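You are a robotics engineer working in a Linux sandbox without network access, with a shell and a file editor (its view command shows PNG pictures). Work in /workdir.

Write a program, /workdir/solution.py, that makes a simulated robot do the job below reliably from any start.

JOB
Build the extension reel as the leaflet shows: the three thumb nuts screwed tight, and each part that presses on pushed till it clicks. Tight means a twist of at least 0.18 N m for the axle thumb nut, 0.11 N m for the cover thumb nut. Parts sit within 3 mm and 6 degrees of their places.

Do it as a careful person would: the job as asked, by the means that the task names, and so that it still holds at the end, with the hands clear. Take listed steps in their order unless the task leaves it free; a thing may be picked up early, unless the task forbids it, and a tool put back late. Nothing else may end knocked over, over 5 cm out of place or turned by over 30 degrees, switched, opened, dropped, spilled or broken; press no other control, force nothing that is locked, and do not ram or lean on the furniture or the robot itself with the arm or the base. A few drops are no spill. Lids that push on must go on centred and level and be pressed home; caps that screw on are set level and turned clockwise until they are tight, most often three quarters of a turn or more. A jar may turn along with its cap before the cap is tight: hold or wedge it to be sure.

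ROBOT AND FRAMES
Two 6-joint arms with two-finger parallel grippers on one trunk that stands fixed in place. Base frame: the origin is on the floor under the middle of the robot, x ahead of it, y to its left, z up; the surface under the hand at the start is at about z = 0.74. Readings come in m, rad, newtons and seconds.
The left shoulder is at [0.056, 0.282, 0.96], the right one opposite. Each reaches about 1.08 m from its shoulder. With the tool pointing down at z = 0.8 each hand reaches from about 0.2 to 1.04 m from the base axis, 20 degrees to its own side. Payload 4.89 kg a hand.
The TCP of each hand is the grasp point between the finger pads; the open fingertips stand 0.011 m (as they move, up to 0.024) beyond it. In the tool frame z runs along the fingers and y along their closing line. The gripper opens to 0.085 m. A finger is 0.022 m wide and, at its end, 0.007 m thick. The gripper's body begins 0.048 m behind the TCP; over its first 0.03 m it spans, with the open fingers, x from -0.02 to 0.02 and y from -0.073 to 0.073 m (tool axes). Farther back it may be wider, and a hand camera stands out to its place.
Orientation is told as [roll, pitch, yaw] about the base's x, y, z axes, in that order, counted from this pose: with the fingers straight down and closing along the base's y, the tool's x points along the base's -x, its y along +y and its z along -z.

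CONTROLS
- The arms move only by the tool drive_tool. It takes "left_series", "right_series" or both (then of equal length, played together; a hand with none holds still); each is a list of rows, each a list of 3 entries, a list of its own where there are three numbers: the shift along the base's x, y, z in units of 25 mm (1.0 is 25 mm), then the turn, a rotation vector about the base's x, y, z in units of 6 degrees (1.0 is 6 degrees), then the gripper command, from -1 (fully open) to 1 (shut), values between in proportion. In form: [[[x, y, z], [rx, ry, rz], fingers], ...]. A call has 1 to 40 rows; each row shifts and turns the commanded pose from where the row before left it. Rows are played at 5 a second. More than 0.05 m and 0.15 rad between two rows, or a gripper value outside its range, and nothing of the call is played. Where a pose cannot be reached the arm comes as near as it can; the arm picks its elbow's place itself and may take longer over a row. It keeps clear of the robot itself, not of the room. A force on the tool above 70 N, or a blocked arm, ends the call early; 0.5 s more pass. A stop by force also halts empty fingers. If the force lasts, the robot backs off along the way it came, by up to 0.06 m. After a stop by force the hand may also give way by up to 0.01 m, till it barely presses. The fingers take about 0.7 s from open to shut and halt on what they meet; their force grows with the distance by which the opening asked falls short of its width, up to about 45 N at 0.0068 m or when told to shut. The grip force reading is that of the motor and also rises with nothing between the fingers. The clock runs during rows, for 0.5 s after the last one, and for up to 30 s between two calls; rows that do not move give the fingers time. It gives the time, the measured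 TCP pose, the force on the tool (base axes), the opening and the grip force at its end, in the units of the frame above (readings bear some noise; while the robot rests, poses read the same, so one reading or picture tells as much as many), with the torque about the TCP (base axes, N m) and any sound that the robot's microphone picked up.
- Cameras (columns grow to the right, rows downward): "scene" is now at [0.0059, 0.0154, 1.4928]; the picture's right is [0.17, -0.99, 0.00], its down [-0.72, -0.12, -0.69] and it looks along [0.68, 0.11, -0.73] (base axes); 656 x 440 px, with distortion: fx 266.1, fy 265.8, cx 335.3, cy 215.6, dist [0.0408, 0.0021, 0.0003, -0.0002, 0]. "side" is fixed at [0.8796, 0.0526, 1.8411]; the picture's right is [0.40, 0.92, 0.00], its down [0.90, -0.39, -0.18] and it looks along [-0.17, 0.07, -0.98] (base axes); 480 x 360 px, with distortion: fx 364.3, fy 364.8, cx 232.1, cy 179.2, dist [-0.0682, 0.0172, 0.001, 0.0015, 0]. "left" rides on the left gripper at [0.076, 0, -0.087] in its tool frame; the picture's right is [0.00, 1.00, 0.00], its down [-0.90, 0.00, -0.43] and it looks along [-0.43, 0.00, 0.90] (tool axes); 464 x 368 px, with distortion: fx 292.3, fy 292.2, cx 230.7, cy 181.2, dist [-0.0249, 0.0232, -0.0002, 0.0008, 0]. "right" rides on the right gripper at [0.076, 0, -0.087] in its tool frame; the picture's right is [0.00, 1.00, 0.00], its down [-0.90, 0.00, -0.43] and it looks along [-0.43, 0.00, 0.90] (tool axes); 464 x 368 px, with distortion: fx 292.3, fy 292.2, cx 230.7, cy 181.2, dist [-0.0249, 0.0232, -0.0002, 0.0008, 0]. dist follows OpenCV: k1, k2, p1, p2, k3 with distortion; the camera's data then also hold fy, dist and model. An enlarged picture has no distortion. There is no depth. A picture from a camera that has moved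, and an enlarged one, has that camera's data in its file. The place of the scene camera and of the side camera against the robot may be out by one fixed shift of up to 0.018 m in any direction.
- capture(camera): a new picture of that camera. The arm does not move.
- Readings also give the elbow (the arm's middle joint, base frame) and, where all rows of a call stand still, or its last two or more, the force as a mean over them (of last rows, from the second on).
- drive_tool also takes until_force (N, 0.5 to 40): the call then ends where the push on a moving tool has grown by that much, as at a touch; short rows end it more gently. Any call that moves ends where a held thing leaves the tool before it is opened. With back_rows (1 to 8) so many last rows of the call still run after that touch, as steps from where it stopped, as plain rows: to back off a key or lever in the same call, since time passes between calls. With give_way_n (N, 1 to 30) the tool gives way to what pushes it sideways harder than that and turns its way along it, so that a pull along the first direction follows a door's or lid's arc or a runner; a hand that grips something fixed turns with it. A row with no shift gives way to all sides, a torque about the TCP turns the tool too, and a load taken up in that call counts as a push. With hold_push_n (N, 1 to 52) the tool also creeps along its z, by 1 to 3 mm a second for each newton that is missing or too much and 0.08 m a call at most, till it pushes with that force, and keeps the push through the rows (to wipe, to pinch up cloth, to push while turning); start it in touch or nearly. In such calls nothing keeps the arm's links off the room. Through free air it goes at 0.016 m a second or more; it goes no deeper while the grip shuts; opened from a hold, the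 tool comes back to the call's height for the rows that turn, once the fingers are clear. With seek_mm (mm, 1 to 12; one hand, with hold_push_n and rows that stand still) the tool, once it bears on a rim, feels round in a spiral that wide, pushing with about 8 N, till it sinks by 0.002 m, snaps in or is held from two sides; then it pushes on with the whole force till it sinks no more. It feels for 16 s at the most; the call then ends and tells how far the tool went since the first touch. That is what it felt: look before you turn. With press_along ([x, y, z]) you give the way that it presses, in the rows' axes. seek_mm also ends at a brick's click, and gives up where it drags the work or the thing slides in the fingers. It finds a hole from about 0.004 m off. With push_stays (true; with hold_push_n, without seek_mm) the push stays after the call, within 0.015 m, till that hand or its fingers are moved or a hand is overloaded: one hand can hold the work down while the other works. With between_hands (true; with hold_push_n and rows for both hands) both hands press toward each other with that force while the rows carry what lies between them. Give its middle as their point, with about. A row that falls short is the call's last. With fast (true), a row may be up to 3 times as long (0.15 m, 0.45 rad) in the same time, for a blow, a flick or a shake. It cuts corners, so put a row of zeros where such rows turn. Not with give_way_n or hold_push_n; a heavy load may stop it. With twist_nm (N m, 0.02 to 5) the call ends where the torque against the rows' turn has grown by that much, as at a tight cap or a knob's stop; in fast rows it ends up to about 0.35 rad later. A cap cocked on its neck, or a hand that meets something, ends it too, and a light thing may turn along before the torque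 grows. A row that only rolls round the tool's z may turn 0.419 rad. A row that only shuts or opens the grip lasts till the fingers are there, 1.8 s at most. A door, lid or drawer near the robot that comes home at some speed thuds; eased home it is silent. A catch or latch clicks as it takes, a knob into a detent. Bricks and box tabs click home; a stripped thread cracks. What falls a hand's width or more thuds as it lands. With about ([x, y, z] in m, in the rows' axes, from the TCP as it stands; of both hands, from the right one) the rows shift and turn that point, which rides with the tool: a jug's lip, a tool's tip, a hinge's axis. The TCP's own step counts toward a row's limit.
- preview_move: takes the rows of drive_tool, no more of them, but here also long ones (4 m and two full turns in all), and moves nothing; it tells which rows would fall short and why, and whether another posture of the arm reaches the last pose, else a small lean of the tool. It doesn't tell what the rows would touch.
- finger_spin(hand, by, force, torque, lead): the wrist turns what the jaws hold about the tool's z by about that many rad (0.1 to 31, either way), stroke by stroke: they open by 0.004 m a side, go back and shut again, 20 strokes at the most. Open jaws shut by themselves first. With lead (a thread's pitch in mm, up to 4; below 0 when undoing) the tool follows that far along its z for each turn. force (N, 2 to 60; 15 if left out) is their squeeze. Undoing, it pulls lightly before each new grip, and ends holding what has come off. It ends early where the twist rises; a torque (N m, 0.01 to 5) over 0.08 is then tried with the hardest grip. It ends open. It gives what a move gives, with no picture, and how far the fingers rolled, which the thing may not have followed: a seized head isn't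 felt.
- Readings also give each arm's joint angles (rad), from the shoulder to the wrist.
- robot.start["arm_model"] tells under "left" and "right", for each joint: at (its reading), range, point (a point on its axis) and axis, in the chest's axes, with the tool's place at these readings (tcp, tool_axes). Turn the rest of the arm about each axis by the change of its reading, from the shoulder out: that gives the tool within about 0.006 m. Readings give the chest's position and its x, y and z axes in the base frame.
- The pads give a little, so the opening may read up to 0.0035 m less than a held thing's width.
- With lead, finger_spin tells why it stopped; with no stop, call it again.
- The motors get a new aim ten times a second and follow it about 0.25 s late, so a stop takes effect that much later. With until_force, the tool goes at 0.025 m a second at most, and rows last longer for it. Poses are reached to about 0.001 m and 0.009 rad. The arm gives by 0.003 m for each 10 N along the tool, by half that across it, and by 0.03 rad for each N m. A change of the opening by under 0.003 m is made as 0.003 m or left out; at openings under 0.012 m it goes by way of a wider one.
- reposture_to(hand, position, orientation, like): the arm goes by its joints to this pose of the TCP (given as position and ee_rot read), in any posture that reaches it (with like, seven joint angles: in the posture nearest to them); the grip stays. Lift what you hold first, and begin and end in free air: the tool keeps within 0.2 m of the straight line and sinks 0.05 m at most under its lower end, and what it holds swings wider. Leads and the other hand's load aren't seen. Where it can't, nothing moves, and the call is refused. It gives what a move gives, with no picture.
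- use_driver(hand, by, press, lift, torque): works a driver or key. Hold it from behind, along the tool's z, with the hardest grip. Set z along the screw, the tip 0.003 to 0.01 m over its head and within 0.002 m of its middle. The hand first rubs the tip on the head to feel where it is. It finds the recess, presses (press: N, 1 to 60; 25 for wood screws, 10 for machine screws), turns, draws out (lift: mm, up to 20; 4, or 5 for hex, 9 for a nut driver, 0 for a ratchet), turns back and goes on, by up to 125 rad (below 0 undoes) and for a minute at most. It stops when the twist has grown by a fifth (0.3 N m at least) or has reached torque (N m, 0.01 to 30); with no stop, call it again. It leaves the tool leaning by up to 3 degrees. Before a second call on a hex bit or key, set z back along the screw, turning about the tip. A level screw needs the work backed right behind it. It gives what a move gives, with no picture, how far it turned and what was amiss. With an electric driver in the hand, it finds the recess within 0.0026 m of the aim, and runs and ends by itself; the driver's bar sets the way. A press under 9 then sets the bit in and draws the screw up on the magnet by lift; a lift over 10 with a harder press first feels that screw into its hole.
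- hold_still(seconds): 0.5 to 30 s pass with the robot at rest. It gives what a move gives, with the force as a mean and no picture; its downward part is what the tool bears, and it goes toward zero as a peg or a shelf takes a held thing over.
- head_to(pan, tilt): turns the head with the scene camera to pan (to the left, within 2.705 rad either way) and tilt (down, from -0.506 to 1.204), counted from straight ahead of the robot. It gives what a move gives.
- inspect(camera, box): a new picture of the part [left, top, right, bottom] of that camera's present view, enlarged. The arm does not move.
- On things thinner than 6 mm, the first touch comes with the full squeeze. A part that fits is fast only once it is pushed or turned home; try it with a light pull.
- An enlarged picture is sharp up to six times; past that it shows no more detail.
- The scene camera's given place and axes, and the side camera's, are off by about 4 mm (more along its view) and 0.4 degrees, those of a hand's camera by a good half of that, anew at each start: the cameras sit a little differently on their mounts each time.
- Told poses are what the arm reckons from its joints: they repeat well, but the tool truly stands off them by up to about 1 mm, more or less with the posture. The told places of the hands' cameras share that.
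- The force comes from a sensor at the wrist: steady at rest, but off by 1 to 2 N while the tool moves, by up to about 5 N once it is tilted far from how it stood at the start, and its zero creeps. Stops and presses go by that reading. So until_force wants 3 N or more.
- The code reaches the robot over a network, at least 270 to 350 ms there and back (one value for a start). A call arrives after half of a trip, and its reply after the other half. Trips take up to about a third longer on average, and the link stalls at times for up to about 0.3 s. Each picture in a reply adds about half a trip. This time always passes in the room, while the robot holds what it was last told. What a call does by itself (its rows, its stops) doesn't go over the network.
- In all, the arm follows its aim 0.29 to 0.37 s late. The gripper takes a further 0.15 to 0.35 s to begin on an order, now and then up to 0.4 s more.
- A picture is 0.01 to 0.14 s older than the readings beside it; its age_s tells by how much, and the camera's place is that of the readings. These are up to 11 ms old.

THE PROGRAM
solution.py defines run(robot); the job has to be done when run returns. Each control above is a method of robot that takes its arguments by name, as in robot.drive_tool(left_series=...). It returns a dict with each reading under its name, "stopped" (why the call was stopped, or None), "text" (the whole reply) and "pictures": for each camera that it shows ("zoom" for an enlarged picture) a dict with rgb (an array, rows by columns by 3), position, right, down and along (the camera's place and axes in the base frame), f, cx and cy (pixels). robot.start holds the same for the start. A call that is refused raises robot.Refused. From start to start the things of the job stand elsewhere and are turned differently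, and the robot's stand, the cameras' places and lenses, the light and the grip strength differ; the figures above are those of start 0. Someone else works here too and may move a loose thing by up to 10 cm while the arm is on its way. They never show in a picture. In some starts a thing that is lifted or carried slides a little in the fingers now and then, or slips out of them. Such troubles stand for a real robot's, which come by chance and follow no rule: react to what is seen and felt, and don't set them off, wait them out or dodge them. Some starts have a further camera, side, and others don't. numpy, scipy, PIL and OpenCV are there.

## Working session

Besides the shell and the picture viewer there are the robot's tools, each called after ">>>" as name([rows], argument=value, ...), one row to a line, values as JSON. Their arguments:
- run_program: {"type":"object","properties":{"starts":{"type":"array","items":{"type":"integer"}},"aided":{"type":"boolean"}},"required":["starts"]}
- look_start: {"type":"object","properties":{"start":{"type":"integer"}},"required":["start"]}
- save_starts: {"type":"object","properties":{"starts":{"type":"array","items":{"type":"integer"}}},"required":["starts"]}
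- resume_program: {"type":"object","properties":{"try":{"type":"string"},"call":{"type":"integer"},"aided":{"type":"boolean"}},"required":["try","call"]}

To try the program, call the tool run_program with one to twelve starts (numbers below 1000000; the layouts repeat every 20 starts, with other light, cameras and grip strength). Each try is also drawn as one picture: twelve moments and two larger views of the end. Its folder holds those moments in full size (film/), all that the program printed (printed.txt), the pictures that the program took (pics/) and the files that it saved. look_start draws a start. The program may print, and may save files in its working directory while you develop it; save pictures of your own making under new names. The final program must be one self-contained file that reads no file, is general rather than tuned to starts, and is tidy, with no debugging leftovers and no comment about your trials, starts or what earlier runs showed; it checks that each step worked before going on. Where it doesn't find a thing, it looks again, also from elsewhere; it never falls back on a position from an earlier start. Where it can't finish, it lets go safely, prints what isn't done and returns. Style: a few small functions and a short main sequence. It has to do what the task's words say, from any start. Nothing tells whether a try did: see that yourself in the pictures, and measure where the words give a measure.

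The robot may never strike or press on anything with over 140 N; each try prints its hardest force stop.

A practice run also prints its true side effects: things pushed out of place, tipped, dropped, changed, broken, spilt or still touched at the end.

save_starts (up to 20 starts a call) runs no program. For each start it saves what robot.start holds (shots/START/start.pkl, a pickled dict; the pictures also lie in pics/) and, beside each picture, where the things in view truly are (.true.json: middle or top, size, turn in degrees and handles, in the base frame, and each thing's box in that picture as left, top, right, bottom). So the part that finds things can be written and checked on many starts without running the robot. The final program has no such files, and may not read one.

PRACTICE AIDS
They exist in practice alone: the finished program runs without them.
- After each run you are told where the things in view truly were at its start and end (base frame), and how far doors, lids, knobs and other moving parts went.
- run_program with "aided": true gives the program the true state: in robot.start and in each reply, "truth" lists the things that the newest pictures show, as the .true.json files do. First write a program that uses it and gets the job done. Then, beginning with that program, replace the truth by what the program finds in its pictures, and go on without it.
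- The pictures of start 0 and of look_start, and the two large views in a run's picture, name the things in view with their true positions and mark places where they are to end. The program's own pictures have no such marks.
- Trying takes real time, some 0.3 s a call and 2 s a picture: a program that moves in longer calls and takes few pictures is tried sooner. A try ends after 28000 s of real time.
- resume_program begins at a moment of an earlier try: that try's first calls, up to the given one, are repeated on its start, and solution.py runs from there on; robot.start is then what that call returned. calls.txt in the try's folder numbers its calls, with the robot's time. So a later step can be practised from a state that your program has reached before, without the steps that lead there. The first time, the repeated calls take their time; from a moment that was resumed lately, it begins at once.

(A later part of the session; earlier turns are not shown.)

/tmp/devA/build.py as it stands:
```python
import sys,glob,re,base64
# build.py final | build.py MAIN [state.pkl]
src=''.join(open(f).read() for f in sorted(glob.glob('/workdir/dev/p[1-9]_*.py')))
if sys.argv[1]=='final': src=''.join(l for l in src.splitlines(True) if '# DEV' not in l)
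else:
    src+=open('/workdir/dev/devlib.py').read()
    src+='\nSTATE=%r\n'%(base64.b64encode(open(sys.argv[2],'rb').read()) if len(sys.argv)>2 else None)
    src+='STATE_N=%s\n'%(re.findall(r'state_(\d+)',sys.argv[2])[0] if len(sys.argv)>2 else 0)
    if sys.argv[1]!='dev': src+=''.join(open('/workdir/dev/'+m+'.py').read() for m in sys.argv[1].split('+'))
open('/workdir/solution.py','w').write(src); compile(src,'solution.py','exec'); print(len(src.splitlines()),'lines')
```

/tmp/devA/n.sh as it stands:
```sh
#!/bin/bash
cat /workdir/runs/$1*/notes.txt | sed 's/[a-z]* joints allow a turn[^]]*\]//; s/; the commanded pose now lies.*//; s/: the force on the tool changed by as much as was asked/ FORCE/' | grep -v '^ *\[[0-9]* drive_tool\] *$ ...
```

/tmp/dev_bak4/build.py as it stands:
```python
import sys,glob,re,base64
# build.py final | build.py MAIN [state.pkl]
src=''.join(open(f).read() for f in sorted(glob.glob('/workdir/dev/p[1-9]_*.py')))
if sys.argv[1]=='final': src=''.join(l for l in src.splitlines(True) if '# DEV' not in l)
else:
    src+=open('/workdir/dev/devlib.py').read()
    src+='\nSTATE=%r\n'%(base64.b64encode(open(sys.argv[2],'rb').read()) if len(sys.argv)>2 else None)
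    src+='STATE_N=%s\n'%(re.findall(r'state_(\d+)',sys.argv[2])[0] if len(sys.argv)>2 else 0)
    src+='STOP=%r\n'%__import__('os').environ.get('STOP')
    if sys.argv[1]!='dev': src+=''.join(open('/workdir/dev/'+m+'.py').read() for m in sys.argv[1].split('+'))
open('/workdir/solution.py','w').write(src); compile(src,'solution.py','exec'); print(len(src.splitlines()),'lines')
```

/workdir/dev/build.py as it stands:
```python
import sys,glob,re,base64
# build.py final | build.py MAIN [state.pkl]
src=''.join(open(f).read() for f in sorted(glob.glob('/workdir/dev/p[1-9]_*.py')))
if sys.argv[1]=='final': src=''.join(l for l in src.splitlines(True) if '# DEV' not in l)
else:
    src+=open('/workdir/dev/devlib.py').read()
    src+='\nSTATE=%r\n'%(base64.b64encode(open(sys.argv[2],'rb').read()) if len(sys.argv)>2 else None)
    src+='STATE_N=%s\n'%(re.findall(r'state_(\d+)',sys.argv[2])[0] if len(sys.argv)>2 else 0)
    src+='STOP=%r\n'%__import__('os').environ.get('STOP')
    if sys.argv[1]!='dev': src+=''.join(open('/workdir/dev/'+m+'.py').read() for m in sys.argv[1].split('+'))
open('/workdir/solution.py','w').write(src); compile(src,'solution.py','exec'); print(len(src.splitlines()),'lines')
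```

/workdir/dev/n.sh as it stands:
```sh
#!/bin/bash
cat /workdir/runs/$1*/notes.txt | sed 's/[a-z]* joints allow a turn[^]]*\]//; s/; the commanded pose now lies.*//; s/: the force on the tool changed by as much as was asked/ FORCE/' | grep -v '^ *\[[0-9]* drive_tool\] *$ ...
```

```bash
cd /workdir/dev; head -270 p9_work.py
```

```text
# ---------------------------------------------------------------- carrying

LEDGE = 3.7     # how far (mm) the washer's middle stays inside the board's edges when it overhangs a corner
LAST = [0] # DEV


def meeting(bench, giver):
    """The handle's pose while it passes from hand to hand, over the table."""
    return pose([min(bench.places["board"][0, 3] - 0.12, 0.64), -0.08 * MIRROR[giver.side][1, 1], 0.96], turn(Y * 0.7))


def crowding(terrain, name, points, level, rooms):
    """For each of these widths of room around a part: whether something higher than the level is within it at each point."""
    return np.array([terrain.height(points, round((shape_of(name).radius + room) / CELL)) > level + 3 * MM for room in rooms])


def board_points(bench):
    return moved(bench.places["board"], np.mgrid[-0.115:0.116:0.023, -0.36:0.361:0.02, :1].reshape(3, -1).T)


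def in_easy_reach(arms, points):
    hands = np.array([pose(point + 0.08 * Z, DOWN) for point in points])
    return np.any([posture(arm.side, hands)[0][:, 2] > 0.65 for arm in arms], axis=0)


def free_spots(bench, name, near):
    """Places on the board in reach of an arm that can fit the part: two with room for it near a point, then the roomiest."""
    points, terrain, seats = board_points(bench), bench.terrain(name), turned_alike(name, bench.seat(name))
    arms = [arm for arm in bench.arms if any(np.isfinite(target_costs(arm, terrain, name, seats, grips, width, True)).any()
                                             for width, grips, _ in grips_on(name))]
    crowded = crowding(terrain, name, points, points[0, 2], (0.01, 0.03, 0.05, 0.07, 0.1))
    costs = [9, 0.6, 0.2] @ crowded[:3] + 2 * ~in_easy_reach(arms or bench.arms, points)
    distances = np.linalg.norm(points - near, axis=1)
    nearest = points[np.argmin(costs + distances)]
    second = points[np.argmin(costs + distances + (np.linalg.norm(points - nearest, axis=1) < 0.08))]
    return nearest, second, points[np.argmin(costs + [0.2, 0.2] @ crowded[3:] + 0.2 * distances + np.abs(points[:, 0] - 0.66))]


def resting_on(name, spot, rotation):
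    """The pose in which a part, so turned, rests with its middle over the spot."""
    shape = shape_of(name)
    return pose(spot - rotation @ shape.middle * [1, 1, 0] - Z * (shape.points @ rotation[2]).min(), rotation)


def standing_on(name, spots):
    return np.array([resting_on(name, spot, turn(Z * yaw)) for spot in spots for yaw in np.radians(np.arange(0, 360, 22.5))])


def giving_move(arm, terrain, p, target):
    """The grip on the lying handle from which the other hand can take it upright."""
    side, moves = MIRROR[arm.side][1, 1], []
    for width, grips, costs in end_grips_on(HANDLE):
        for flip in turned_alike(HANDLE, pose()):
            turned = flip @ grips
            suits = (turned[:, 1, 3] * side > 0) & (turned[:, 1, 0] * side > 0.5) & (turned[:, 0, 2] > 0.9) & (turned[:, 1, 2] * side < 0.01)
            for start in turned_alike(HANDLE, p):
                totals = hand_costs(arm, terrain, start @ turned[suits], width) + costs[suits] + 2 * turned[suits, 1, 2] * side
                moves += [Move(total, arm, width, grip, start, target) for total, grip in zip(totals, turned[suits]) if np.isfinite(total)]
    return min(moves, key=lambda move: move.cost, default=None)


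def plan(bench, name, arms):
    """The next move toward a part's seat: onto it, else upright onto the board, else onto its side, else out into the open."""
    p, terrain, ways = bench.places[name], bench.terrain(name), grips_on(name)
    seats = turned_alike(name, bench.seat(name))
    stuck = np.linalg.norm(difference(p, seats[0])[:2]) < 0.015
    if tilt_of(p) < 40 and not stuck and (move := best_move(arms, terrain, name, p, seats, True, ways)):
        return move, "seat"
    if name == HANDLE and (moves := [move for arm in arms if (move := giving_move(arm, terrain, p, meeting(bench, arm)))]):
        return min(moves, key=lambda move: move.cost), "hand over"
    spots = free_spots(bench, name, p[:3, 3])
    if move := best_move(arms, terrain, name, p, standing_on(name, spots), False, ways):
        return move, "stand"
    sides = [turn(Z * yaw) @ turn(Y * tilt) @ spin for yaw in np.radians(np.arange(90, 271, 30))
             for tilt in (1.57, 1.8) for spin in spins(Z, 180 if name == HANDLE else 90)]
    for kind, rotations in (("lay", sides), ("shift", spins(Z, 30) @ p[:3, :3])):
        targets = np.array([resting_on(name, spots[-1], rotation) for rotation in rotations])
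        if move := best_move(arms, terrain, name, p, targets, False, ways + end_grips_on(name) + spare_grips_on(name)):
            return move, kind
    return None, "slide"


def sliding_way(bench, name):
    """Points on the clearest way along which to drag a part: the washer onto a corner of the board, others to more room."""
    shape, p, terrain, board = shape_of(name), bench.places[name], bench.terrain(name), bench.places["board"]
    start, foot = moved(p, shape.middle), moved(p, shape.points)[:, 2].min()
    if name == WASHER:
        corners = moved(board, oblong(300 - 2 * LEDGE, 800 - 2 * LEDGE, 0))
        stops, goals = np.repeat([start, *board_points(bench)], 4, axis=0), np.tile(corners, (len(board_points(bench)) + 1, 1))
        costs = 0.3 * (terrain.height(goals, 20) > foot + 3 * MM)
    else:
        stops = goals = start + [turn(Z * yaw) @ X * far for yaw in np.radians(np.arange(0, 360, 20)) for far in (0.015, 0.03, 0.05)]
        costs = [0.3, 0.2, 0.1] @ crowding(terrain, name, goals, foot, (0.005, 0.015, 0.03)) + (terrain.height(goals) < foot - 3 * MM)
    ways = np.concatenate([np.linspace(start + 0 * stops, stops, 40, axis=1), np.linspace(stops, goals, 40, axis=1)], axis=1)
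    steps = np.linalg.norm(np.diff(ways[..., :2], axis=1), axis=2)
    blocked = np.tensordot([30, 3], [terrain.height(ways[:, 1:], cells) > foot + 3 * MM for cells in (3, 9)], 1)
    return ways[np.argmin(costs + (steps * (0.3 + blocked)).sum(1) + 2 * ~in_easy_reach(bench.arms, goals))]


def slide(bench, name):
    """Drags a part that cannot be gripped where it lies, by pressing the fingertips on its top."""
    way = sliding_way(bench, name)
    arm = bench.arm_for(way[-1])
    if name == WASHER:
        bench.find_corner(arm, way[-1])
    bench.measure(arm, name)
    way, p, terrain = sliding_way(bench, name), bench.places[name], bench.terrain(name)
    way[:, 2] = moved(p, shape_of(name).points)[:, 2].max() + fingertip(0)
    hands = max((np.array([pose(point, spin @ DOWN) for point in way]) for spin in spins(Z, 30)),
                key=lambda hands: min(terrain.clearance(arm.side, hands, 0).min(), MM) - 1e-4 * abs(yaw_of(hands[0] @ pose(rotation=DOWN))))
    note('SLIDE', name, arm.side, way[[0, 39, -1]] * 1e3, terrain.clearance(arm.side, hands, 0).min() * 1e3) # DEV
    if terrain.clearance(arm.side, hands, 0).min() < -2 * MM:
        raise Trouble(f"the {name} can be neither gripped nor dragged where it lies")
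    arm.opening = 0.0
    arm.travel(bench.terrain(), shifted(hands[0], 0.03 * Z))
    arm.settle(shifted(hands[0], 0.03 * Z))
    if not arm.feel(-0.04 * Z, 3, 2 * MM):
        raise Trouble(f"the {name} is not where it was")
    arm.push(6, 3)
    for goal in way[39], way[-1]:
        arm.shift((goal - arm.hand[:3, 3]) * [1, 1, 0], 8 * MM, hold_push_n=6, press_along=[0, 0, -1])
        note('  slid', (arm.hand[:3, 3] - goal) * 1e3, arm.read('contact_force')) # DEV
    turned = bench.places["board"] if name == WASHER else p
    bench.places[name] = pose(p[:3, 3] + (arm.hand[:3, 3] - way[0]) * [1, 1, 0], turned[:3, :3])
    arm.shift(0.05 * Z)


def close_on(bench, arm, name, p, width):
    """Shuts the fingers on a part at pose p."""
    arm.fingers(width - 8 * MM)
    note('grip', name, width * 1e3, arm.width * 1e3, arm.read('finger_force'), arm.read('contact_force')) # DEV
    if abs(arm.width - width) > 4 * MM:
        arm.fingers(width + SLACK)
        raise Trouble(f"the fingers missed the {name}")
    arm.load, arm.held = name, inverse(arm.hand) @ p
    bench.forget(name)


def holds(arm):
    return arm.load is not None and arm.width > arm.opening + 3 * MM


def way_out(hand):
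    """The steepest direction in which the pads slide along a part."""
    return unit(Z - hand[:3, 1] * hand[2, 1])


def take(bench, name, move):
    """Grips a part and lifts it."""
    arm, shape, hand = move.arm, shape_of(name), move.start @ move.grip
    out = way_out(hand)
    arm.opening = move.width + SLACK
    arm.travel(bench.terrain(), shifted(hand, 0.055 * out))
    views = [arm.look(moved(move.start, shape.middle), shape.radius + 0.01)]
    bench.screen(views, name, move.start)
    p = refine(shape, move.start, views, freedom((1, 1, 0.05), 0.01))
    note('pregrasp', difference(p, move.start)[:3] * 1e3, support(shape, p, views)) # DEV
    if support(shape, p, views)[0] < 0.35:
        raise Trouble(f"the {name} is not where it was")
    arm.shift(hand[:3, 3] + 0.035 * out - arm.hand[:3, 3])
    if arm.feel(hand[:3, 3] - arm.hand[:3, 3], 5, 5 * MM) and np.linalg.norm(hand[:3, 3] - arm.hand[:3, 3]) > 2.5 * MM:
        raise Trouble(f"the fingers met something on their way to the {name}")
    close_on(bench, arm, name, move.start, move.width)
    if arm.shift(0.05 * out):
        raise Trouble(f"the {name} did not come up with the hand")


def check_hold(arm):
    """Looks at the part in the fingers and notes how it sits there now."""
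    name, shape, before = arm.load, shape_of(arm.load), arm.hand @ arm.held
    if not holds(arm):
        raise Trouble(f"the {name} slipped out of the fingers")
    views = [arm.look(moved(before, shape.middle), shape.radius + 0.008)]
    before = arm.hand @ arm.held
    sight = turn_onto(Z, unit(moved(before, shape.middle) - views[0].camera[:3, 3]))
    p = refine(shape, before, views, freedom((1, 1, 0.1), 1, sight))
    if support(shape, p, views)[0] < 0.55 or np.linalg.norm(difference(p, before)[:3] @ arm.hand[:3, [0, 2]]) > 1 * MM:
        swings = [turn(arm.hand[:3, 1] * angle) @ before[:3, :3] for angle in np.radians(np.arange(-30, 31, 5))]
        loose = freedom(1, (1, 6, 2), arm.hand[:3, :3]) + freedom((0, 0, 4), 0)
        tries = [before, guess(shape, swings, moved(before, shape.middle), views, 6 * MM, 6 * MM)]
        tries = [refine(shape, q, views, loose, (2, 1.2, 0.7, 0.7, 0.4, 0.25)) for q in tries]
        p = max([p, *tries], key=lambda q: support(shape, q, views)[1] - np.abs(difference(q, before)) @ np.repeat([2 / MM, 50], 3))
        note('SLID', [support(shape, q, views) for q in tries]) # DEV
    d = difference(inverse(arm.hand) @ p, arm.held) # DEV
    note('hold', d[:3] * 1e3, np.degrees(d[3:]), support(shape, p, views), arm.width * 1e3) # DEV
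    snap(views[0], [(shape, p)], 'hold', before) # DEV
    if support(shape, p, views)[0] < 0.35:
        raise Trouble(f"the {name} does not sit in the fingers as it should")
    arm.held = inverse(arm.hand) @ p


def bring_over(bench, arm, target):
    """Brings the part in the fingers to a pose in the air."""
    for _ in range(2):
        arm.travel(bench.terrain(), target @ inverse(arm.held))
        check_hold(arm)
        if np.linalg.norm(difference(arm.hand @ arm.held, target)[:3]) < 2 * MM:
            return


def release(bench, arm):
    """Opens the fingers a little and draws them off the part."""
    bench.places[arm.load], arm.load = arm.hand @ arm.held, None
    arm.fingers(arm.width + SLACK)
    arm.shift(0.05 * way_out(arm.hand), 0.01)


def set_down(bench, arm, target):
    bring_over(bench, arm, shifted(target, 0.035 * Z))
    arm.move(shifted(target, 0.015 * Z) @ inverse(arm.held))
    arm.feel(-0.021 * Z, 3, 2 * MM)
    note('set down', difference(arm.hand @ arm.held, target)[:3] * 1e3) # DEV
    if (arm.hand @ arm.held)[2, 3] > target[2, 3] + 6 * MM:
        raise Trouble(f"something is in the way of the {arm.load}")
    release(bench, arm)


def press(bench, arm, name, depth):
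    """Pushes ever harder till it clicks, or the hand has sunk by more than a depth."""
    level = arm.hand[2, 3]
    for force in (10, 16, 22, 28, 34, 40, 46, 52):
        if not arm.clicked and arm.hand[2, 3] > level - depth:
            arm.push(force)
            note('  press', force, (arm.hand[2, 3] - level) * 1e3, arm.read('contact_force'), arm.clicked) # DEV
    if arm.clicked:
        bench.fast.add(name)


def insert(bench, arm, seat):
    """Brings the part in the fingers into its place."""
    name, part = arm.load, PARTS[arm.load]
    seat = most_like(name, bench.seat(name), seat)

    def height():
        if arm.reading is not LAST[0]: LAST[0] = arm.reading; note('  at', difference(arm.hand @ arm.held, seat)[:3] * 1e3, arm.read('contact_force')) # DEV
        return ((arm.hand @ arm.held)[2, 3] - seat[2, 3]) / MM

    bring_over(bench, arm, shifted(seat, (part.entry + 25) * MM * Z))
    ready = shifted(seat, (part.entry + 5) * MM * Z) @ inverse(arm.held)
    arm.move(ready)
    arm.settle(ready)
    arm.clicked = False
    arm.feel(-(part.entry + 10) * MM * Z, 4, 2 * MM)
    if height() > part.entry - 2.5:
        arm.push(12, 3, seek_mm=3)
    if height() > part.entry - 2 or not holds(arm):
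        raise Trouble(f"the {name} does not go into its place")
    if height() < -4 and not arm.clicked:
        raise Trouble(f"the place for the {name} is not where it was")
    if part.finish == "press":
        press(bench, arm, name, (height() + 3.5) * MM)
        height()
    elif part.finish == "lay" and height() > 1.5:
        arm.push(20)
        height()
    reached = shifted(seat, max(height(), 0) * MM * Z)
    release(bench, arm)
    bench.places[name] = reached
    bench.fitted.append(name)


def hand_over(bench, giver, meeting_pose):
    """Passes the handle to the other hand, which gets it by its sides and seats it, or else stands it up."""
    taker = bench.arms[giver is bench.arms[0]]
    side = MIRROR[taker.side][1, 1]
    (across, grips, costs), = grips_on(HANDLE)
    grips, costs = np.vstack([flip @ grips for flip in turned_alike(HANDLE, pose())]), np.tile(costs, 2)
    suits = (grips[:, 1, 3] * side > 8 * MM) & (grips[:, 1, 0] * side > 0.5) & (grips[:, 1, 2] * side < -0.3)
```

```bash
cd /workdir/dev; tail -n +271 p9_work.py
```

```text
    suits &= np.isfinite(posture(taker.side, meeting_pose @ grips @ pose(-0.16 * Z))[0][:, 0])
    for put, targets in ((insert, turned_alike(HANDLE, bench.seat(HANDLE))),
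                         (set_down, standing_on(HANDLE, free_spots(bench, HANDLE, meeting_pose[:3, 3])))):
        totals = target_costs(taker, bench.terrain(), HANDLE, targets, grips[suits], across, put is insert) + costs[suits, None]
        if np.isfinite(totals).any():
            break
    grip, target = np.unravel_index(totals.argmin(), totals.shape)
    bring_over(bench, giver, meeting_pose)
    p, shape = giver.hand @ giver.held, shape_of(HANDLE)
    hand = p @ grips[suits][grip]
    note('handover', totals.min(), grips[suits][grip][:3, 2:].T, inverse(giver.held)[:3, 2:].T) # DEV
    taker.opening = across + 3 * SLACK
    taker.travel(bench.terrain(), hand @ pose(-0.15 * Z))
    taker.move(hand @ pose(-0.06 * Z))
    views = [taker.look(moved(p, shape.middle), 0.07)]
    q = refine(shape, refine(shape, p, views, freedom(2, 1), (2,), 5 * MM), views, freedom(1.5, 1))
    note('taker sees', difference(q, p)[:3] * 1e3, np.degrees(difference(q, p)[3:]), support(shape, q, views)) # DEV
    snap(views[0], [(shape, q)], 'taker') # DEV
    p = q
    if taker.feel((p @ grips[suits][grip])[:3, 3] - taker.hand[:3, 3], 6, 5 * MM):
        raise Trouble("the hands met")
    close_on(bench, taker, HANDLE, p, across)
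    giver.load = None
    giver.fingers(giver.width + 2 * SLACK)
    giver.shift(-0.1 * giver.hand[:3, 2])
    bench.use(taker)
    put(bench, taker, targets[target])


def bring(bench, name):
    """Takes a part one move nearer to its seat."""
    move, kind = plan(bench, name, bench.arms)
    if kind == "slide":
        return slide(bench, name)
    if kind in ("seat", "hand over"):
        bench.measure_seat(move.arm if kind == "seat" else bench.arms[move.arm is bench.arms[0]], name)
    bench.measure(move.arm, name)
    move, now = plan(bench, name, [move.arm])
    if move: note('PLAN', name, move.arm.side, kind, now, move.cost, 'lean', 180 - tilt_of(move.grip), 'pick', 180 - tilt_of(move.start @ move.grip), 'tips', moved(move.grip, [0, 0, fingertip(move.width)]) * 1e3) # DEV
    if now == kind:
        take(bench, name, move)
        {"seat": insert, "hand over": hand_over}.get(kind, set_down)(bench, move.arm, move.target)


def let_go(bench, arm):
    """Gets a hand clear; what it holds is put down on the board as it hangs."""
    name, p = arm.load, arm.hand @ arm.held
    if holds(arm):
        bench.use(arm)
        target = resting_on(name, free_spots(bench, name, p[:3, 3])[0], p[:3, :3])
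        if arm.room(bench.terrain(), arm.hand) < 0.02:
            arm.shift(0.04 * Z)
        with contextlib.suppress(Trouble):
            arm.travel(bench.terrain(), shifted(target, 0.05 * Z) @ inverse(arm.held))
        arm.feel((target[2, 3] - 0.015 - (arm.hand @ arm.held)[2, 3]) * Z, 4)
        return release(bench, arm)
    if name:
        bench.hints[name], arm.load = moved(p, shape_of(name).middle), None
    if arm is bench.active and arm.room(bench.terrain(), arm.hand) < 0.02:
        arm.fingers(arm.width + SLACK / 2)
        arm.shift(0.05 * way_out(arm.hand))
    elif arm is not bench.active and np.linalg.norm(difference(arm.hand, arm.home)[:3]) > 0.02:
        arm.shift(-0.08 * arm.hand[:3, 2])
        arm.travel(bench.terrain(), arm.home)


# ---------------------------------------------------------------- making fast

def sits(bench, name, height):
    """Whether a part was seen in its place, at most so high (mm) above its seat."""
    seat = bench.seat(name)
    bench.places[name] = most_like(name, bench.places[name], seat)
    off = difference(bench.places[name], seat)
    if name in bench.fitted: note('standing', name, off[:3] * 1e3, np.degrees(off[3:])) # DEV
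    turned = np.linalg.norm(off[3:5 if PARTS[name].alike == ROUND else 6])
    return np.linalg.norm(off[:2]) < 3 * MM and -2.5 < off[2] / MM < height and turned < np.radians(6)


def hover(bench, name, height, width, turns, roll=0.0, leans=(0,)):
    """Brings a hand, pointing down, 0.04 m over the pose in which its fingertips are at a height on a part's axis.

    Of so many turns about that axis it takes one that is free and has the wrist near a roll."""
    p, others, options = levelled(bench.places[name]), bench.terrain(name), []
    for arm, lean, k in itertools.product(bench.arms, leans, range(turns)):
        rotation = turn(-Y * lean) @ p[:3, :3] @ turn(Z * 2 * np.pi * k / turns) @ DOWN
        corners = np.vstack(gripper_boxes(width)[:2]) @ rotation.T
        stance = pose(moved(p, height * Z) - corners[corners[:, 2] < corners[:, 2].min() + MM].mean(0), rotation)
        angles, room = posture(arm.side, shifted(stance, 0.04 * Z))[0][0], others.clearance(arm.side, stance, width)[0]
        cost = 0.2 * abs(angles[5] * MIRROR[arm.side][1, 1] - roll) + 3 * max(0.6 - angles[2], 0) + 100 * max(3 * MM - room, 0) + 8 * lean
        if np.isfinite(cost):
            options.append((cost + (arm is not bench.active), arm, shifted(stance, 0.04 * Z)))
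    if not options:
        raise Trouble(f"the {name} is out of reach")
    _, arm, goal = min(options, key=lambda option: option[0])
    bench.use(arm)
    arm.opening = width and width + SLACK
    arm.travel(bench.terrain(), goal)
    arm.settle(goal)
    return arm


def come_down(arm, name):
    """Lowers a hovering hand around a part."""
    level = arm.hand[2, 3] - 0.04
    if arm.feel(-0.04 * Z, 5, 5 * MM) and arm.hand[2, 3] > level + 2.5 * MM:
        raise Trouble(f"the fingers met something on their way to the {name}")


def press_home(bench, name):
    """Presses on a part with the fingertips, which pass on both sides of the cutout's pin; tells whether they bore on it."""
    top, gap = (22 * MM, 2 * MM) if name == "thermal cutout" else (shape_of(name).points[:, 2].max(), 0)
    arm = hover(bench, name, top, gap, 2 if gap else 4, leans=(0, 0.2, 0.4))
    arm.clicked = False
    arm.shift(-0.03 * Z)
    touched = arm.feel(-0.015 * Z, 4, 2 * MM)
    if touched:
        press(bench, arm, name, PARTS[name].entry * MM)
    arm.shift(0.05 * Z)
    return touched


def screw_tight(bench, name):
    """Runs a nut down its thread, then tightens it while pressing the reel onto the board; tells whether it is tight."""
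    part = PARTS[name]
    arm = hover(bench, name, part.zone[0] * MM, part.widths[1] * MM, ROUND, 2.0)
    come_down(arm, name)
    bench.fast.add(name)
    for _ in range(6):
        arm.reading = bench.robot.finger_spin(hand=arm.side, by=31, force=15, torque=0.07, lead=part.pitch)
        note('spun', difference(arm.hand, bench.seat(name))[:3] * 1e3, arm.width * 1e3) # DEV
        if "twist" in arm.reading["text"]:
            break
    arm.opening = arm.width
    arm.play([np.r_[0, 0, 0, 0, 0, 0.4]] * int(max(0, (1.5 - arm.roll) / 0.4)) + [REST])
    zero, twist = arm.read("wrist_torque")[2], 0.0
    arm.fingers(0)
    note('  shut', arm.width * 1e3, arm.read('contact_force'), arm.read('wrist_torque'), zero) # DEV
    arm.push(10, 3)
    for _ in range(20):
        arm.play([np.r_[0, 0, 0, 0, 0, -0.02]] * 2, hold_push_n=10)
        twist = arm.read("wrist_torque")[2] - zero
        note('  twist', np.degrees(yaw_of(arm.hand @ pose(rotation=DOWN))), twist, arm.hand[2, 3] * 1e3, arm.read('contact_force')) # DEV
        if twist > 1.7 * part.twist:
            break
    arm.fingers(part.widths[1] * MM + SLACK)
    arm.shift(0.05 * Z)
    bench.places[name] = bench.seat(name)
    bench.find_reel(arm)
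    return twist > 1.7 * part.twist


def align_drum(bench):
    """Turns the drum in the shell till it stands as the leaflet shows."""
    bench.find_reel(bench.active)
    name = bench.rotor()
    part = PARTS[name]
    bench.places[name] = most_like(name, bench.places[name], bench.places["shell"])
    angle = yaw_of(inverse(bench.places[name]) @ bench.places["shell"])
    note('ALIGN', name, np.degrees(angle)) # DEV
    if abs(angle) < np.radians(2.5):
        return True
    arm = hover(bench, name, (part.zone[0] + 2) * MM, part.widths[1] * MM, 4 // part.alike, -angle / 2)
    come_down(arm, name)
    arm.fingers(part.widths[1] * MM - 2 * MM)
    count = int(abs(angle) / 0.06) + 1
    arm.play([np.r_[0, 0, 0, Z * angle / count]] * count + [REST] * 2)
    arm.fingers(part.widths[1] * MM + SLACK)
    arm.shift(0.05 * Z)
    return False


def fit(bench, name):
    """Does the next thing that a part needs; tells whether it is in its place and fast now."""
    part = PARTS[name]
    entered = 2 if part.finish == "lay" else part.entry - 2
    if name not in bench.places:
        bench.search(name)
    if name not in bench.fitted and not sits(bench, name, entered):
        bring(bench, name)
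        return False
    bench.fitted += [name] * (name not in bench.fitted)
    keep(bench, name + ' in')  # DEV
    bench.measure_fitted(name)
    if not sits(bench, name, entered) and name not in bench.fast:
        bench.fitted.remove(name)
        return False
    if part.finish == "lay" or (part.finish == "press" and name in bench.fast and sits(bench, name, 1.8)):
        return True
    if not (screw_tight if part.finish == "screw" else press_home)(bench, name):
        return False
    bench.measure_fitted(name)
    return sits(bench, name, 2.5)


def set_up(bench):
    """Finds the shell, the cameras' seats, the room and the loose parts."""
    for arm in bench.arms:
        if not bench.places:
            arm.move(arm.home)
    bench.use(None)
    bench.find_shell()
    views = []
    for arm in bench.arms:
        bench.calibrate(arm)
        views += bench.overview(arm)
    bench.find_room(views)
    bench.find_parts(views)
    keep(bench, 'found') # DEV
    return True


def free_hands(bench):
    for arm in sorted(bench.arms, key=holds) if bench.places else ():
        let_go(bench, arm)


def persist(bench, step, *arguments):
    """Repeats a step till it reports success; after a mishap it lets go, and after every third it looks all over."""
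    mishaps, shaken = 0, False
    for arm in bench.arms:
        arm.shunned = []
    for _ in range(20):
        try:
            if shaken:
                free_hands(bench)
                if mishaps % 3 == 0 and step is not set_up:
                    bench.find_reel(bench.active)
                    bench.take_stock(0.0)
            shaken = False
            if step(bench, *arguments):
                return
        except (Trouble, ValueError, bench.robot.Refused) as trouble:
            print(f"Trying again, as {trouble}.")
            note('TROUBLE', trouble if isinstance(trouble, Trouble) else traceback.format_exc()[-700:]) # DEV
            mishaps, shaken = mishaps + 1, True
            for arm in bench.arms:
                arm.shunned += [arm.goal] * (arm is bench.active and (arm.load is None or holds(arm)))
            if mishaps == 9:
                break
    raise Hopeless("all attempts at this step came to nothing")


def run(robot):
    robot = Rec(robot) # DEV
    bench = Bench(robot)
    steps = {"finding the parts": (set_up,)}
    for name in PARTS:
        if name in ("drum cover", "thermal cutout"):
            steps[f"turning the drum straight for the {name}"] = (align_drum,)
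        steps[f"fitting the {name}"] = (fit, name)
    steps["turning the drum straight"] = (align_drum,)
    if STATE: restore(bench, STATE, steps) # DEV
    try:
        for label, step in list(steps.items()):
            persist(bench, *step)
            del steps[label]
            keep(bench, label, steps) # DEV
    except Hopeless as reason:
        note('FAILED', reason) # DEV
        print(f"Stopped, as {reason}. Not done: {', '.join(steps)}.")
    with contextlib.suppress(Trouble):
        free_hands(bench)
        bench.use(None)
    note('END', len(steps), 'real', time.time() - T0) # DEV
```

```bash
cd /workdir/dev; export OMP_NUM_THREADS=1; STOP="fitting the axle washer" python3 build.py dev ../runs/017_start68/state_180.pkl; sed -i 's/^STATE_N=180/STATE_N=233/' ../solution.py; grep -n "^STATE_N\|^STOP" ../solution.py; cat q.sh; ./q.sh 017_start68 175 260 200 | head -70
```

```text
1897 lines
1896:STATE_N=233
1897:STOP='fitting the axle washer'
#!/bin/bash
# q.sh RUN lo hi [width]: notes between two call numbers, repeats folded
/workdir/dev/n.sh $1 ${4:-170} | awk -v lo=$2 -v hi=$3 '{n=$1; gsub(/\[/,"",n); if (n+0>0) cur=n+0; if (cur>=lo && cur<=hi) print}' | grep -v '^ *File\|^ *try: pers\|~~~~\|raise Trouble\|^<run_path\|^$\| real \|FORCE$\|drive_tool\] *$' | awk '{k=$0; sub(/^[0-9]+ [0-9]+s /,"",k); if (k!=p) print; p=k}' | sed 's/  */ /g'
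180 441s follow shell [-0.22 0.3 0.28] -0.88 (0.75 1416.23)
180 441s fitted reel drum [ 0.17 -0.06 -0.32] tilt 0.15 (0.80 893.67) True
180 441s standing reel drum [ 0.17 -0.06 0.1 ] [ 0.06 -0.13 0.84]
180 441s KEPT fitting the reel drum
184 451s follow shell [ 0. -0.33 0.13] 0.13 (0.71 219.86)
188 462s measure axle washer left [ 0.11 0.04 -0.05] tilt 0.00 (0.93 524.74)
188 462s PLAN axle washer left seat seat 1.24 lean 0.00 pick 0.00 tips [ 0. 0. -1.5]
190 466s pregrasp [-0.05 -0.1 -0. ] (0.88 286.57)
193 473s grip axle washer 31.00 31.90 50.2 [-0.2 0.9 0.2]
 [194 drive_tool] | stopped in row 4 (left hand): the held thing left the tool; the commanded pose is now the measured one
194 475s TROUBLE the axle washer did not come up with the hand
206 496s identify axle washer [0.78 0.29 0.76] tilt 0.00 (0.91 268.79) True 1.34
210 507s follow shell [ 0.03 -0.11 0.09] -0.38 (0.71 222.54)
214 517s measure axle washer left [ 0.07 0.1 -0.27] tilt 0.00 (0.95 565.17)
214 517s PLAN axle washer left seat seat 1.24 lean 0.00 pick 0.00 tips [ 0. 0. -1.5]
216 522s pregrasp [-0. 0.08 -0. ] (0.87 280.68)
219 529s grip axle washer 31.00 30.40 49.2 [-0.4 0.8 0.3]
 [221 drive_tool] | heard: thud | stopped in row 7 (left hand): the held thing left the tool; the commanded pose is now the measured one
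221 533s TROUBLE the left arm was stopped in row 7 (left hand): the held thing left the tool; the commanded pose is now the measured one
233 553s identify axle washer [0.77 0.24 0.75] tilt 0.00 (0.90 162.34) True 1.33
233 553s TROUBLE the axle washer cannot be gripped where it lies
237 564s find_again shell [-0.16 0.54 -0.47] 0.40 (0.64 403.36)
241 574s find_again reel drum [ 0. -0.37 0.32] -0.23 (0.83 1431.35)
```

>>> resume_program(try="017_start68", call=233)

```text
start 68: the program ran to its end; ended at 1603 s after 397 calls; force stops 0; side effects: none; picture: runs/020_start68/film.png
truly, at the start (base frame, m): bearing bush middle [0.63, 0.269, 0.765], turned -150.0 degrees; reel drum middle [0.793, 0.15, 0.781], turned -90.0 degrees; axle washer middle [0.783, 0.287, 0.761], turned -90.0 degrees; drum cover middle [0.788, -0.295, 0.763], turned -90.0 degrees; axle thumb nut middle [0.61, 0.337, 0.754], turned -169.0 degrees; lead guide middle [0.801, 0.356, 0.746], turned 48.0 degrees; cover thumb nut middle [0.603, -0.266, 0.764], turned 102.0 degrees; cover thumb nut middle [0.861, -0.492, 0.75], turned -179.0 degrees; thermal cutout middle [0.676, -0.501, 0.748], turned -47.0 degrees; reset button middle [0.888, -0.41, 0.758], turned 105.0 degrees; socket module middle [0.645, 0.14, 0.766], turned -170.0 degrees; crank grip middle [0.717, -0.502, 0.75], turned -162.0 degrees; carrying handle middle [0.616, -0.362, 0.762], turned -141.0 degrees; reel shell middle [0.753, -0.07, 0.778], turned -90.0 degrees; reel parts board middle [0.748, -0.07, 0.755], turned -90.0 degrees
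truly, at the end (base frame, m): bearing bush middle [0.744, -0.07, 0.774], turned -167.0 degrees; reel drum middle [0.743, -0.07, 0.793], turned -89.0 degrees; axle washer middle [0.777, 0.241, 0.753], turned -113.0 degrees; drum cover middle [0.788, -0.295, 0.763], turned -90.0 degrees; axle thumb nut middle [0.61, 0.337, 0.754], turned -170.0 degrees; lead guide middle [0.801, 0.356, 0.746], turned 48.0 degrees; cover thumb nut middle [0.603, -0.266, 0.764], turned 102.0 degrees; cover thumb nut middle [0.861, -0.492, 0.75], turned -179.0 degrees; thermal cutout middle [0.676, -0.501, 0.748], turned -47.0 degrees; reset button middle [0.888, -0.41, 0.758], turned 105.0 degrees; socket module middle [0.645, 0.14, 0.766], turned -170.0 degrees; crank grip middle [0.717, -0.502, 0.75], turned -162.0 degrees; carrying handle middle [0.616, -0.362, 0.762], turned -141.0 degrees
Stopped, as all attempts at this step came to nothing. Not done: fitting the axle washer, fitting the axle thumb nut, fi
```

```bash
cd /workdir/dev; ./q.sh 020_start68 0 500 220 | head -120
```

```text
240 565s follow shell [-0.12 -0.24 0.06] 0.21 (0.70 218.22)
244 575s measure axle washer left [ 3.5 10.84 12.11] tilt 61.29 (0.49 121.05)
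244 575s TROUBLE the axle washer is not where it was
256 600s identify axle washer [0.78 0.24 0.75] tilt 0.00 (0.91 168.18) True 1.00
260 610s corner [-0.49 1.6 -0.42] (0.75 176.76)
264 620s measure axle washer left [ 0.08 -0.11 0.41] tilt 0.00 (0.92 491.12)
264 620s SLIDE axle washer left [[776.18 241.68 777.77]
268 633s slid [-0.84 -0.34 -1.88] [-5.6 -0.7 5.8]
269 636s slid [-0.37 0.59 -1.88] [-3.8 -1.9 4. ]
274 649s follow shell [ 0.09 0.08 -0.12] -0.38 (0.71 219.92)
278 659s measure axle washer left [-15.12 -9.27 11.2 ] tilt 62.89 (0.34 125.34)
278 659s TROUBLE the axle washer is not where it was
290 684s identify axle washer [0.77 0.24 0.75] tilt 0.00 (0.91 202.20) True 1.38
294 694s corner [-0.38 1.84 0.08] (0.56 100.51)
298 704s measure axle washer left [0.11 0.24 0.1 ] tilt 0.00 (0.92 487.49)
298 704s SLIDE axle washer left [[776.55 242.03 777.84]
303 719s slid [-0.21 -0.62 -2.15] [-5.5 -0.6 6.4]
304 722s slid [ 0.36 0.21 -1.95] [-3.3 -1.9 4.3]
309 735s follow shell [-0.08 -0.01 0.17] -0.39 (0.71 220.29)
313 747s measure axle washer left [ -1.59 -20.29 0.23] tilt 88.84 (0.54 121.06)
313 747s PLAN axle washer left seat lay 2.36 lean 90.00 pick 1.16 tips [-1.5 -2.5 0.9]
317 760s measure axle washer left [-4.84 -2.75 13.04] tilt 66.97 (0.46 87.50)
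317 760s TROUBLE the axle washer is not where it was
321 771s find_again shell [ 0.03 0.34 -0.58] 0.70 (0.64 405.21)
325 782s find_again reel drum [ 0.21 -0.39 0.43] -0.06 (0.84 1453.28)
346 827s identify drum cover [ 0.77 -0.3 0.75] tilt 0.00 (0.70 597.57) True 10.44
350 840s identify carrying handle [ 0.63 -0.35 0.76] tilt 90.58 (0.61 274.46) True 9.58
350 840s identify thermal cutout [ 0.63 -0.35 0.76] tilt 87.19 (0.32 36.20) True 11.48
350 840s identify crank grip [ 0.63 -0.35 0.76] tilt 89.36 (0.35 45.40) True 10.76
355 862s identify socket module [0.65 0.13 0.75] tilt 0.00 (0.84 494.20) True 14.26
360 879s identify thermal cutout [ 0.68 -0.5 0.74] tilt 90.05 (0.63 245.85) True 8.01
360 879s identify crank grip [ 0.68 -0.5 0.74] tilt 82.54 (0.23 49.22) True 14.57
364 892s identify crank grip [ 0.72 -0.51 0.74] tilt 84.17 (0.53 229.46) True 10.21
369 906s identify axle thumb nut [0.61 0.34 0.75] tilt 52.22 (0.80 528.07) True 14.68
373 917s identify axle washer [0.77 0.24 0.75] tilt 0.00 (0.90 291.71) True 1.11
378 932s identify cover thumb nut 1 [ 0.86 -0.5 0.74] tilt 90.12 (0.51 263.61) True 9.53
382 944s identify cover thumb nut 2 [ 0.6 -0.27 0.75] tilt 0.00 (0.72 345.03) True 12.17
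386 955s identify reset button [ 0.89 -0.41 0.75] tilt 0.00 (0.79 204.93) True 5.76
391 972s identify lead guide [0.8 0.36 0.74] tilt 90.00 (0.77 489.99) True 6.15
395 984s corner [-0.03 0.09 0.03] (0.56 100.84)
399 993s measure axle washer left [0.15 0.05 0.26] tilt 0.00 (0.93 474.99)
399 993s SLIDE axle washer left [[775.85 241.91 777.73]
403 1007s slid [-0.8 0.19 -2.39] [-6. -1.5 6.8]
404 1010s slid [-0.14 -0.58 -2.29] [-5.1 -3.5 6.1]
409 1022s follow shell [-0.03 -0.21 0.4 ] -0.24 (0.72 224.01)
413 1033s measure axle washer left [-14.94 -8.58 13.39] tilt 65.13 (0.55 111.52)
413 1033s PLAN axle washer left seat stand 5.15 lean 0.00 pick 65.13 tips [0. 0. 0.]
417 1044s measure axle washer left [ 13.86 -16.17 -10.04] tilt 83.84 (0.52 95.08)
417 1044s PLAN axle washer left stand lay 2.01 lean 101.25 pick 17.41 tips [ 0. 0. 10.5]
421 1055s measure axle washer left [-15.52 8.07 -9.44] tilt 58.84 (0.42 107.15)
421 1055s TROUBLE the axle washer is not where it was
433 1079s identify axle washer [0.77 0.24 0.75] tilt 0.00 (0.91 143.61) True 1.39
437 1089s corner [0.04 0.18 0.04] (0.57 104.58)
441 1098s measure axle washer left [ 0.17 -0.02 -0.08] tilt 0.00 (0.94 466.55)
441 1098s SLIDE axle washer left [[776.53 242.12 777.68]
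445 1112s slid [-0.57 -0.59 -2.08] [-6. -2. 6.2]
446 1115s slid [ 0.3 -0.26 -2.18] [-4.4 -3.1 6.1]
451 1128s follow shell [-0.05 0.18 -0.24] -0.17 (0.72 224.67)
455 1138s measure axle washer left [-15.09 -9.46 15.64] tilt 60.55 (0.58 129.45)
455 1138s TROUBLE the axle washer is not where it was
467 1161s identify axle washer [0.77 0.24 0.75] tilt 0.00 (0.91 174.11) True 1.11
471 1171s corner [ 0.03 -0.14 0.09] (0.57 106.58)
475 1181s measure axle washer left [ 0.01 -0.08 0.53] tilt 0.00 (0.92 487.08)
475 1181s SLIDE axle washer left [[775.3 241.74 778.01]
479 1194s slid [-2.11 -0.59 -2.47] [-7.7 -2.5 8.2]
480 1197s slid [ 0.76 1.14 -2.37] [-4.8 -2.3 5.4]
485 1210s follow shell [-0.06 -0.09 -0.06] 0.18 (0.72 222.32)
489 1221s measure axle washer left [ -2.24 -24.13 -1.39] tilt 88.71 (0.58 126.28)
489 1221s PLAN axle washer left seat lay 2.74 lean 90.00 pick 1.29 tips [-1.5 -4. 0.9]
493 1232s measure axle washer left [-1.65 5.04 8.59] tilt 67.42 (0.44 60.48)
493 1232s TROUBLE the axle washer is not where it was
497 1244s find_again shell [ 0.16 0.37 -0.22] 0.28 (0.64 409.61)
```

```bash
cd /workdir/dev; ./q.sh 018_start68 0 500 220 | head -40; echo ======; ./q.sh 019_start68 0 500 220 | head -60; ls ../runs/020_start68 | head -30; cat n.sh
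```

```text
240 566s follow shell [-0.09 -0.26 0.05] -0.16 (0.72 227.26)
244 577s measure axle washer left [ 2.32 10.78 11.85] tilt 61.98 (0.52 139.71)
244 577s TROUBLE the axle washer is not where it was
256 602s identify axle washer [0.78 0.24 0.75] tilt 0.00 (0.90 170.48) True 1.30
260 613s follow shell [ 0.05 -0.05 -0.02] -0.37 (0.72 227.06)
264 623s measure axle washer left [ 0.13 0.05 -0.03] tilt 0.00 (0.93 465.76)
264 623s PLAN axle washer left seat seat 2.80 lean 0.00 pick 0.00 tips [ 0. 0. -1.5]
266 627s pregrasp [ 0.1 -0.15 -0. ] (0.85 254.68)
269 633s grip axle washer 31.00 23.50 1.5 [-1.6 2.7 9. ]
270 635s TROUBLE the fingers missed the axle washer
276 650s follow shell [ 0.01 -0.14 0.11] -0.34 (0.69 211.03)
280 660s measure axle washer left [-0.11 -0.2 -0.11] tilt 0.00 (0.94 441.00)
280 660s PLAN axle washer left seat seat 2.95 lean 0.00 pick 0.00 tips [ 0. 0. -1.5]
282 662s pregrasp [ 0.03 -0.19 -0.01] (0.92 248.55)
285 673s grip axle washer 31.00 22.90 0.0 [-1.1 0.6 9.1]
286 675s TROUBLE the fingers missed the axle washer
292 687s find_again shell [-0.13 0.51 -0.3 ] 1.03 (0.64 411.23)
296 698s find_again reel drum [ 0.13 -0.27 0.34] -0.24 (0.83 1440.88)
317 742s identify drum cover [ 0.77 -0.3 0.75] tilt 0.00 (0.71 607.89) True 10.37
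321 756s identify carrying handle [ 0.63 -0.35 0.76] tilt 90.48 (0.60 284.73) True 9.44
321 756s identify thermal cutout [ 0.63 -0.35 0.76] tilt 91.17 (0.35 41.34) True 9.27
321 756s identify crank grip [ 0.63 -0.35 0.76] tilt 87.71 (0.34 46.81) True 10.39
326 778s identify socket module [0.65 0.14 0.75] tilt 0.00 (0.84 510.18) True 14.19
331 795s identify thermal cutout [ 0.68 -0.5 0.74] tilt 90.01 (0.63 246.84) True 8.02
331 795s identify crank grip [ 0.68 -0.5 0.74] tilt 74.29 (0.25 42.37) True 17.61
335 807s identify crank grip [ 0.72 -0.51 0.74] tilt 84.26 (0.53 235.41) True 10.30
340 822s identify axle thumb nut [0.61 0.34 0.75] tilt 52.45 (0.79 520.53) True 14.86
344 833s identify axle washer [0.78 0.24 0.75] tilt 0.00 (0.90 268.64) True 1.11
349 848s identify cover thumb nut 1 [ 0.86 -0.5 0.74] tilt 90.07 (0.52 274.32) True 9.66
353 860s identify cover thumb nut 2 [ 0.6 -0.27 0.75] tilt 0.00 (0.72 338.94) True 12.15
357 871s identify reset button [ 0.89 -0.41 0.75] tilt 0.00 (0.78 198.31) True 6.18
362 888s identify lead guide [0.8 0.36 0.74] tilt 90.07 (0.77 469.28) True 6.34
366 901s follow shell [-0.16 -0.14 -0.19] 0.33 (0.70 217.94)
370 911s measure axle washer left [0.13 0.11 0.19] tilt 0.00 (0.93 451.81)
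370 911s PLAN axle washer left seat seat 3.13 lean 0.00 pick 0.00 tips [ 0. 0. -1.5]
372 919s pregrasp [ 0.04 -0.28 -0.01] (0.91 249.15)
375 930s grip axle washer 31.00 22.90 0.0 [-1.2 0.2 8.9]
376 932s TROUBLE the fingers missed the axle washer
382 945s follow shell [ 0.19 -0.04 0.48] -0.39 (0.70 216.86)
386 955s measure axle washer left [ 0.63 -0.59 0.01] tilt 0.00 (0.92 416.14)
======
240 564s measure axle washer left [-0.01 1.63 -0.03] tilt 0.00 (0.94 589.52)
245 577s VAR 0 0 (29) 0 touch -0.47 [-0.5 1.3 0.7] 37.60
245 577s at -0.47 [-0.5 1.3 0.7]
246 578s w 29 29.70 0.0 1.73 [-1.2 1. 4.5]
248 580s lifted 29.70 0.1
256 596s measure axle washer left [ 0.16 -0.36 -0.06] tilt 0.00 (0.94 599.03)
259 604s VAR 1 0.80 (29) 0 touch -0.39 [-0.6 0.8 0.6] 36.70
261 607s at 1.01 [-0.3 0.9 0. ]
262 609s w 29 28.80 0.4 1.81 [-1.1 0.6 3.4]
264 611s lifted 28.80 0.0
272 626s measure axle washer left [-0.28 -0.48 0.21] tilt 0.00 (0.90 548.99)
278 640s VAR 2 0 (33.50 30 26) 0 touch -0.43 [-0.6 0.3 1.2] 37.20
278 640s at -0.43 [-0.6 0.3 1.2]
279 642s w 33.50 33.20 0.2 -0.03 [0.2 1. 1.2]
280 644s w 30 28.40 0.1 1.97 [-1.2 0.8 3.9]
281 646s w 26 25.30 0.4 2.27 [-2.1 1.2 6.1]
283 647s lifted 25.30 0.2
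291 663s measure axle washer left [-0.14 -0.93 -0.19] tilt 0.00 (0.93 565.97)
294 672s VAR 3 -1.50 (29.50) 0 touch -0.09 [0.2 0.9 0.8] 36.70
296 675s at -0.19 [-1.2 0.6 2.2]
297 676s w 29.50 30.40 1.1 0.41 [-1.9 0.1 5.6]
299 678s lifted 29.90 0.2
307 693s measure axle washer left [-0.14 0.1 0.09] tilt 0.00 (0.93 573.77)
311 704s VAR 4 1.30 (29.50 25) 0 touch -0.78 [0. 0.9 0. ] 36.70
313 707s at 0.72 [-0.3 0.6 -0.1]
314 708s w 29.50 29.70 0.0 1.22 [-0.1 0.1 1.8]
315 710s w 25 24.40 0.0 2.32 [-0.9 -0.3 3.9]
317 712s lifted 24.90 0.1
calls.txt
film
film.png
notes.txt
pics
printed.txt
s_0240_000.jpg
s_0244_001.jpg
s_0256_002.jpg
s_0260_003.jpg
s_0264_004.jpg
s_0274_005.jpg
s_0278_006.jpg
s_0290_007.jpg
s_0294_008.jpg
s_0298_009.jpg
s_0309_010.jpg
s_0313_011.jpg
s_0317_012.jpg
s_0321_013.jpg
s_0325_014.jpg
s_0346_015.jpg
s_0350_016.jpg
s_0355_017.jpg
s_0360_018.jpg
s_0364_019.jpg
s_0369_020.jpg
s_0373_021.jpg
s_0378_022.jpg
s_0382_023.jpg
#!/bin/bash
cat /workdir/runs/$1*/notes.txt | sed 's/[a-z]* joints allow a turn[^]]*\]//; s/; the commanded pose now lies.*//; s/: the force on the tool changed by as much as was asked/ FORCE/' | grep -v '^ *\[[0-9]* drive_tool\] *$' | cut -c1-${2:-260}
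```

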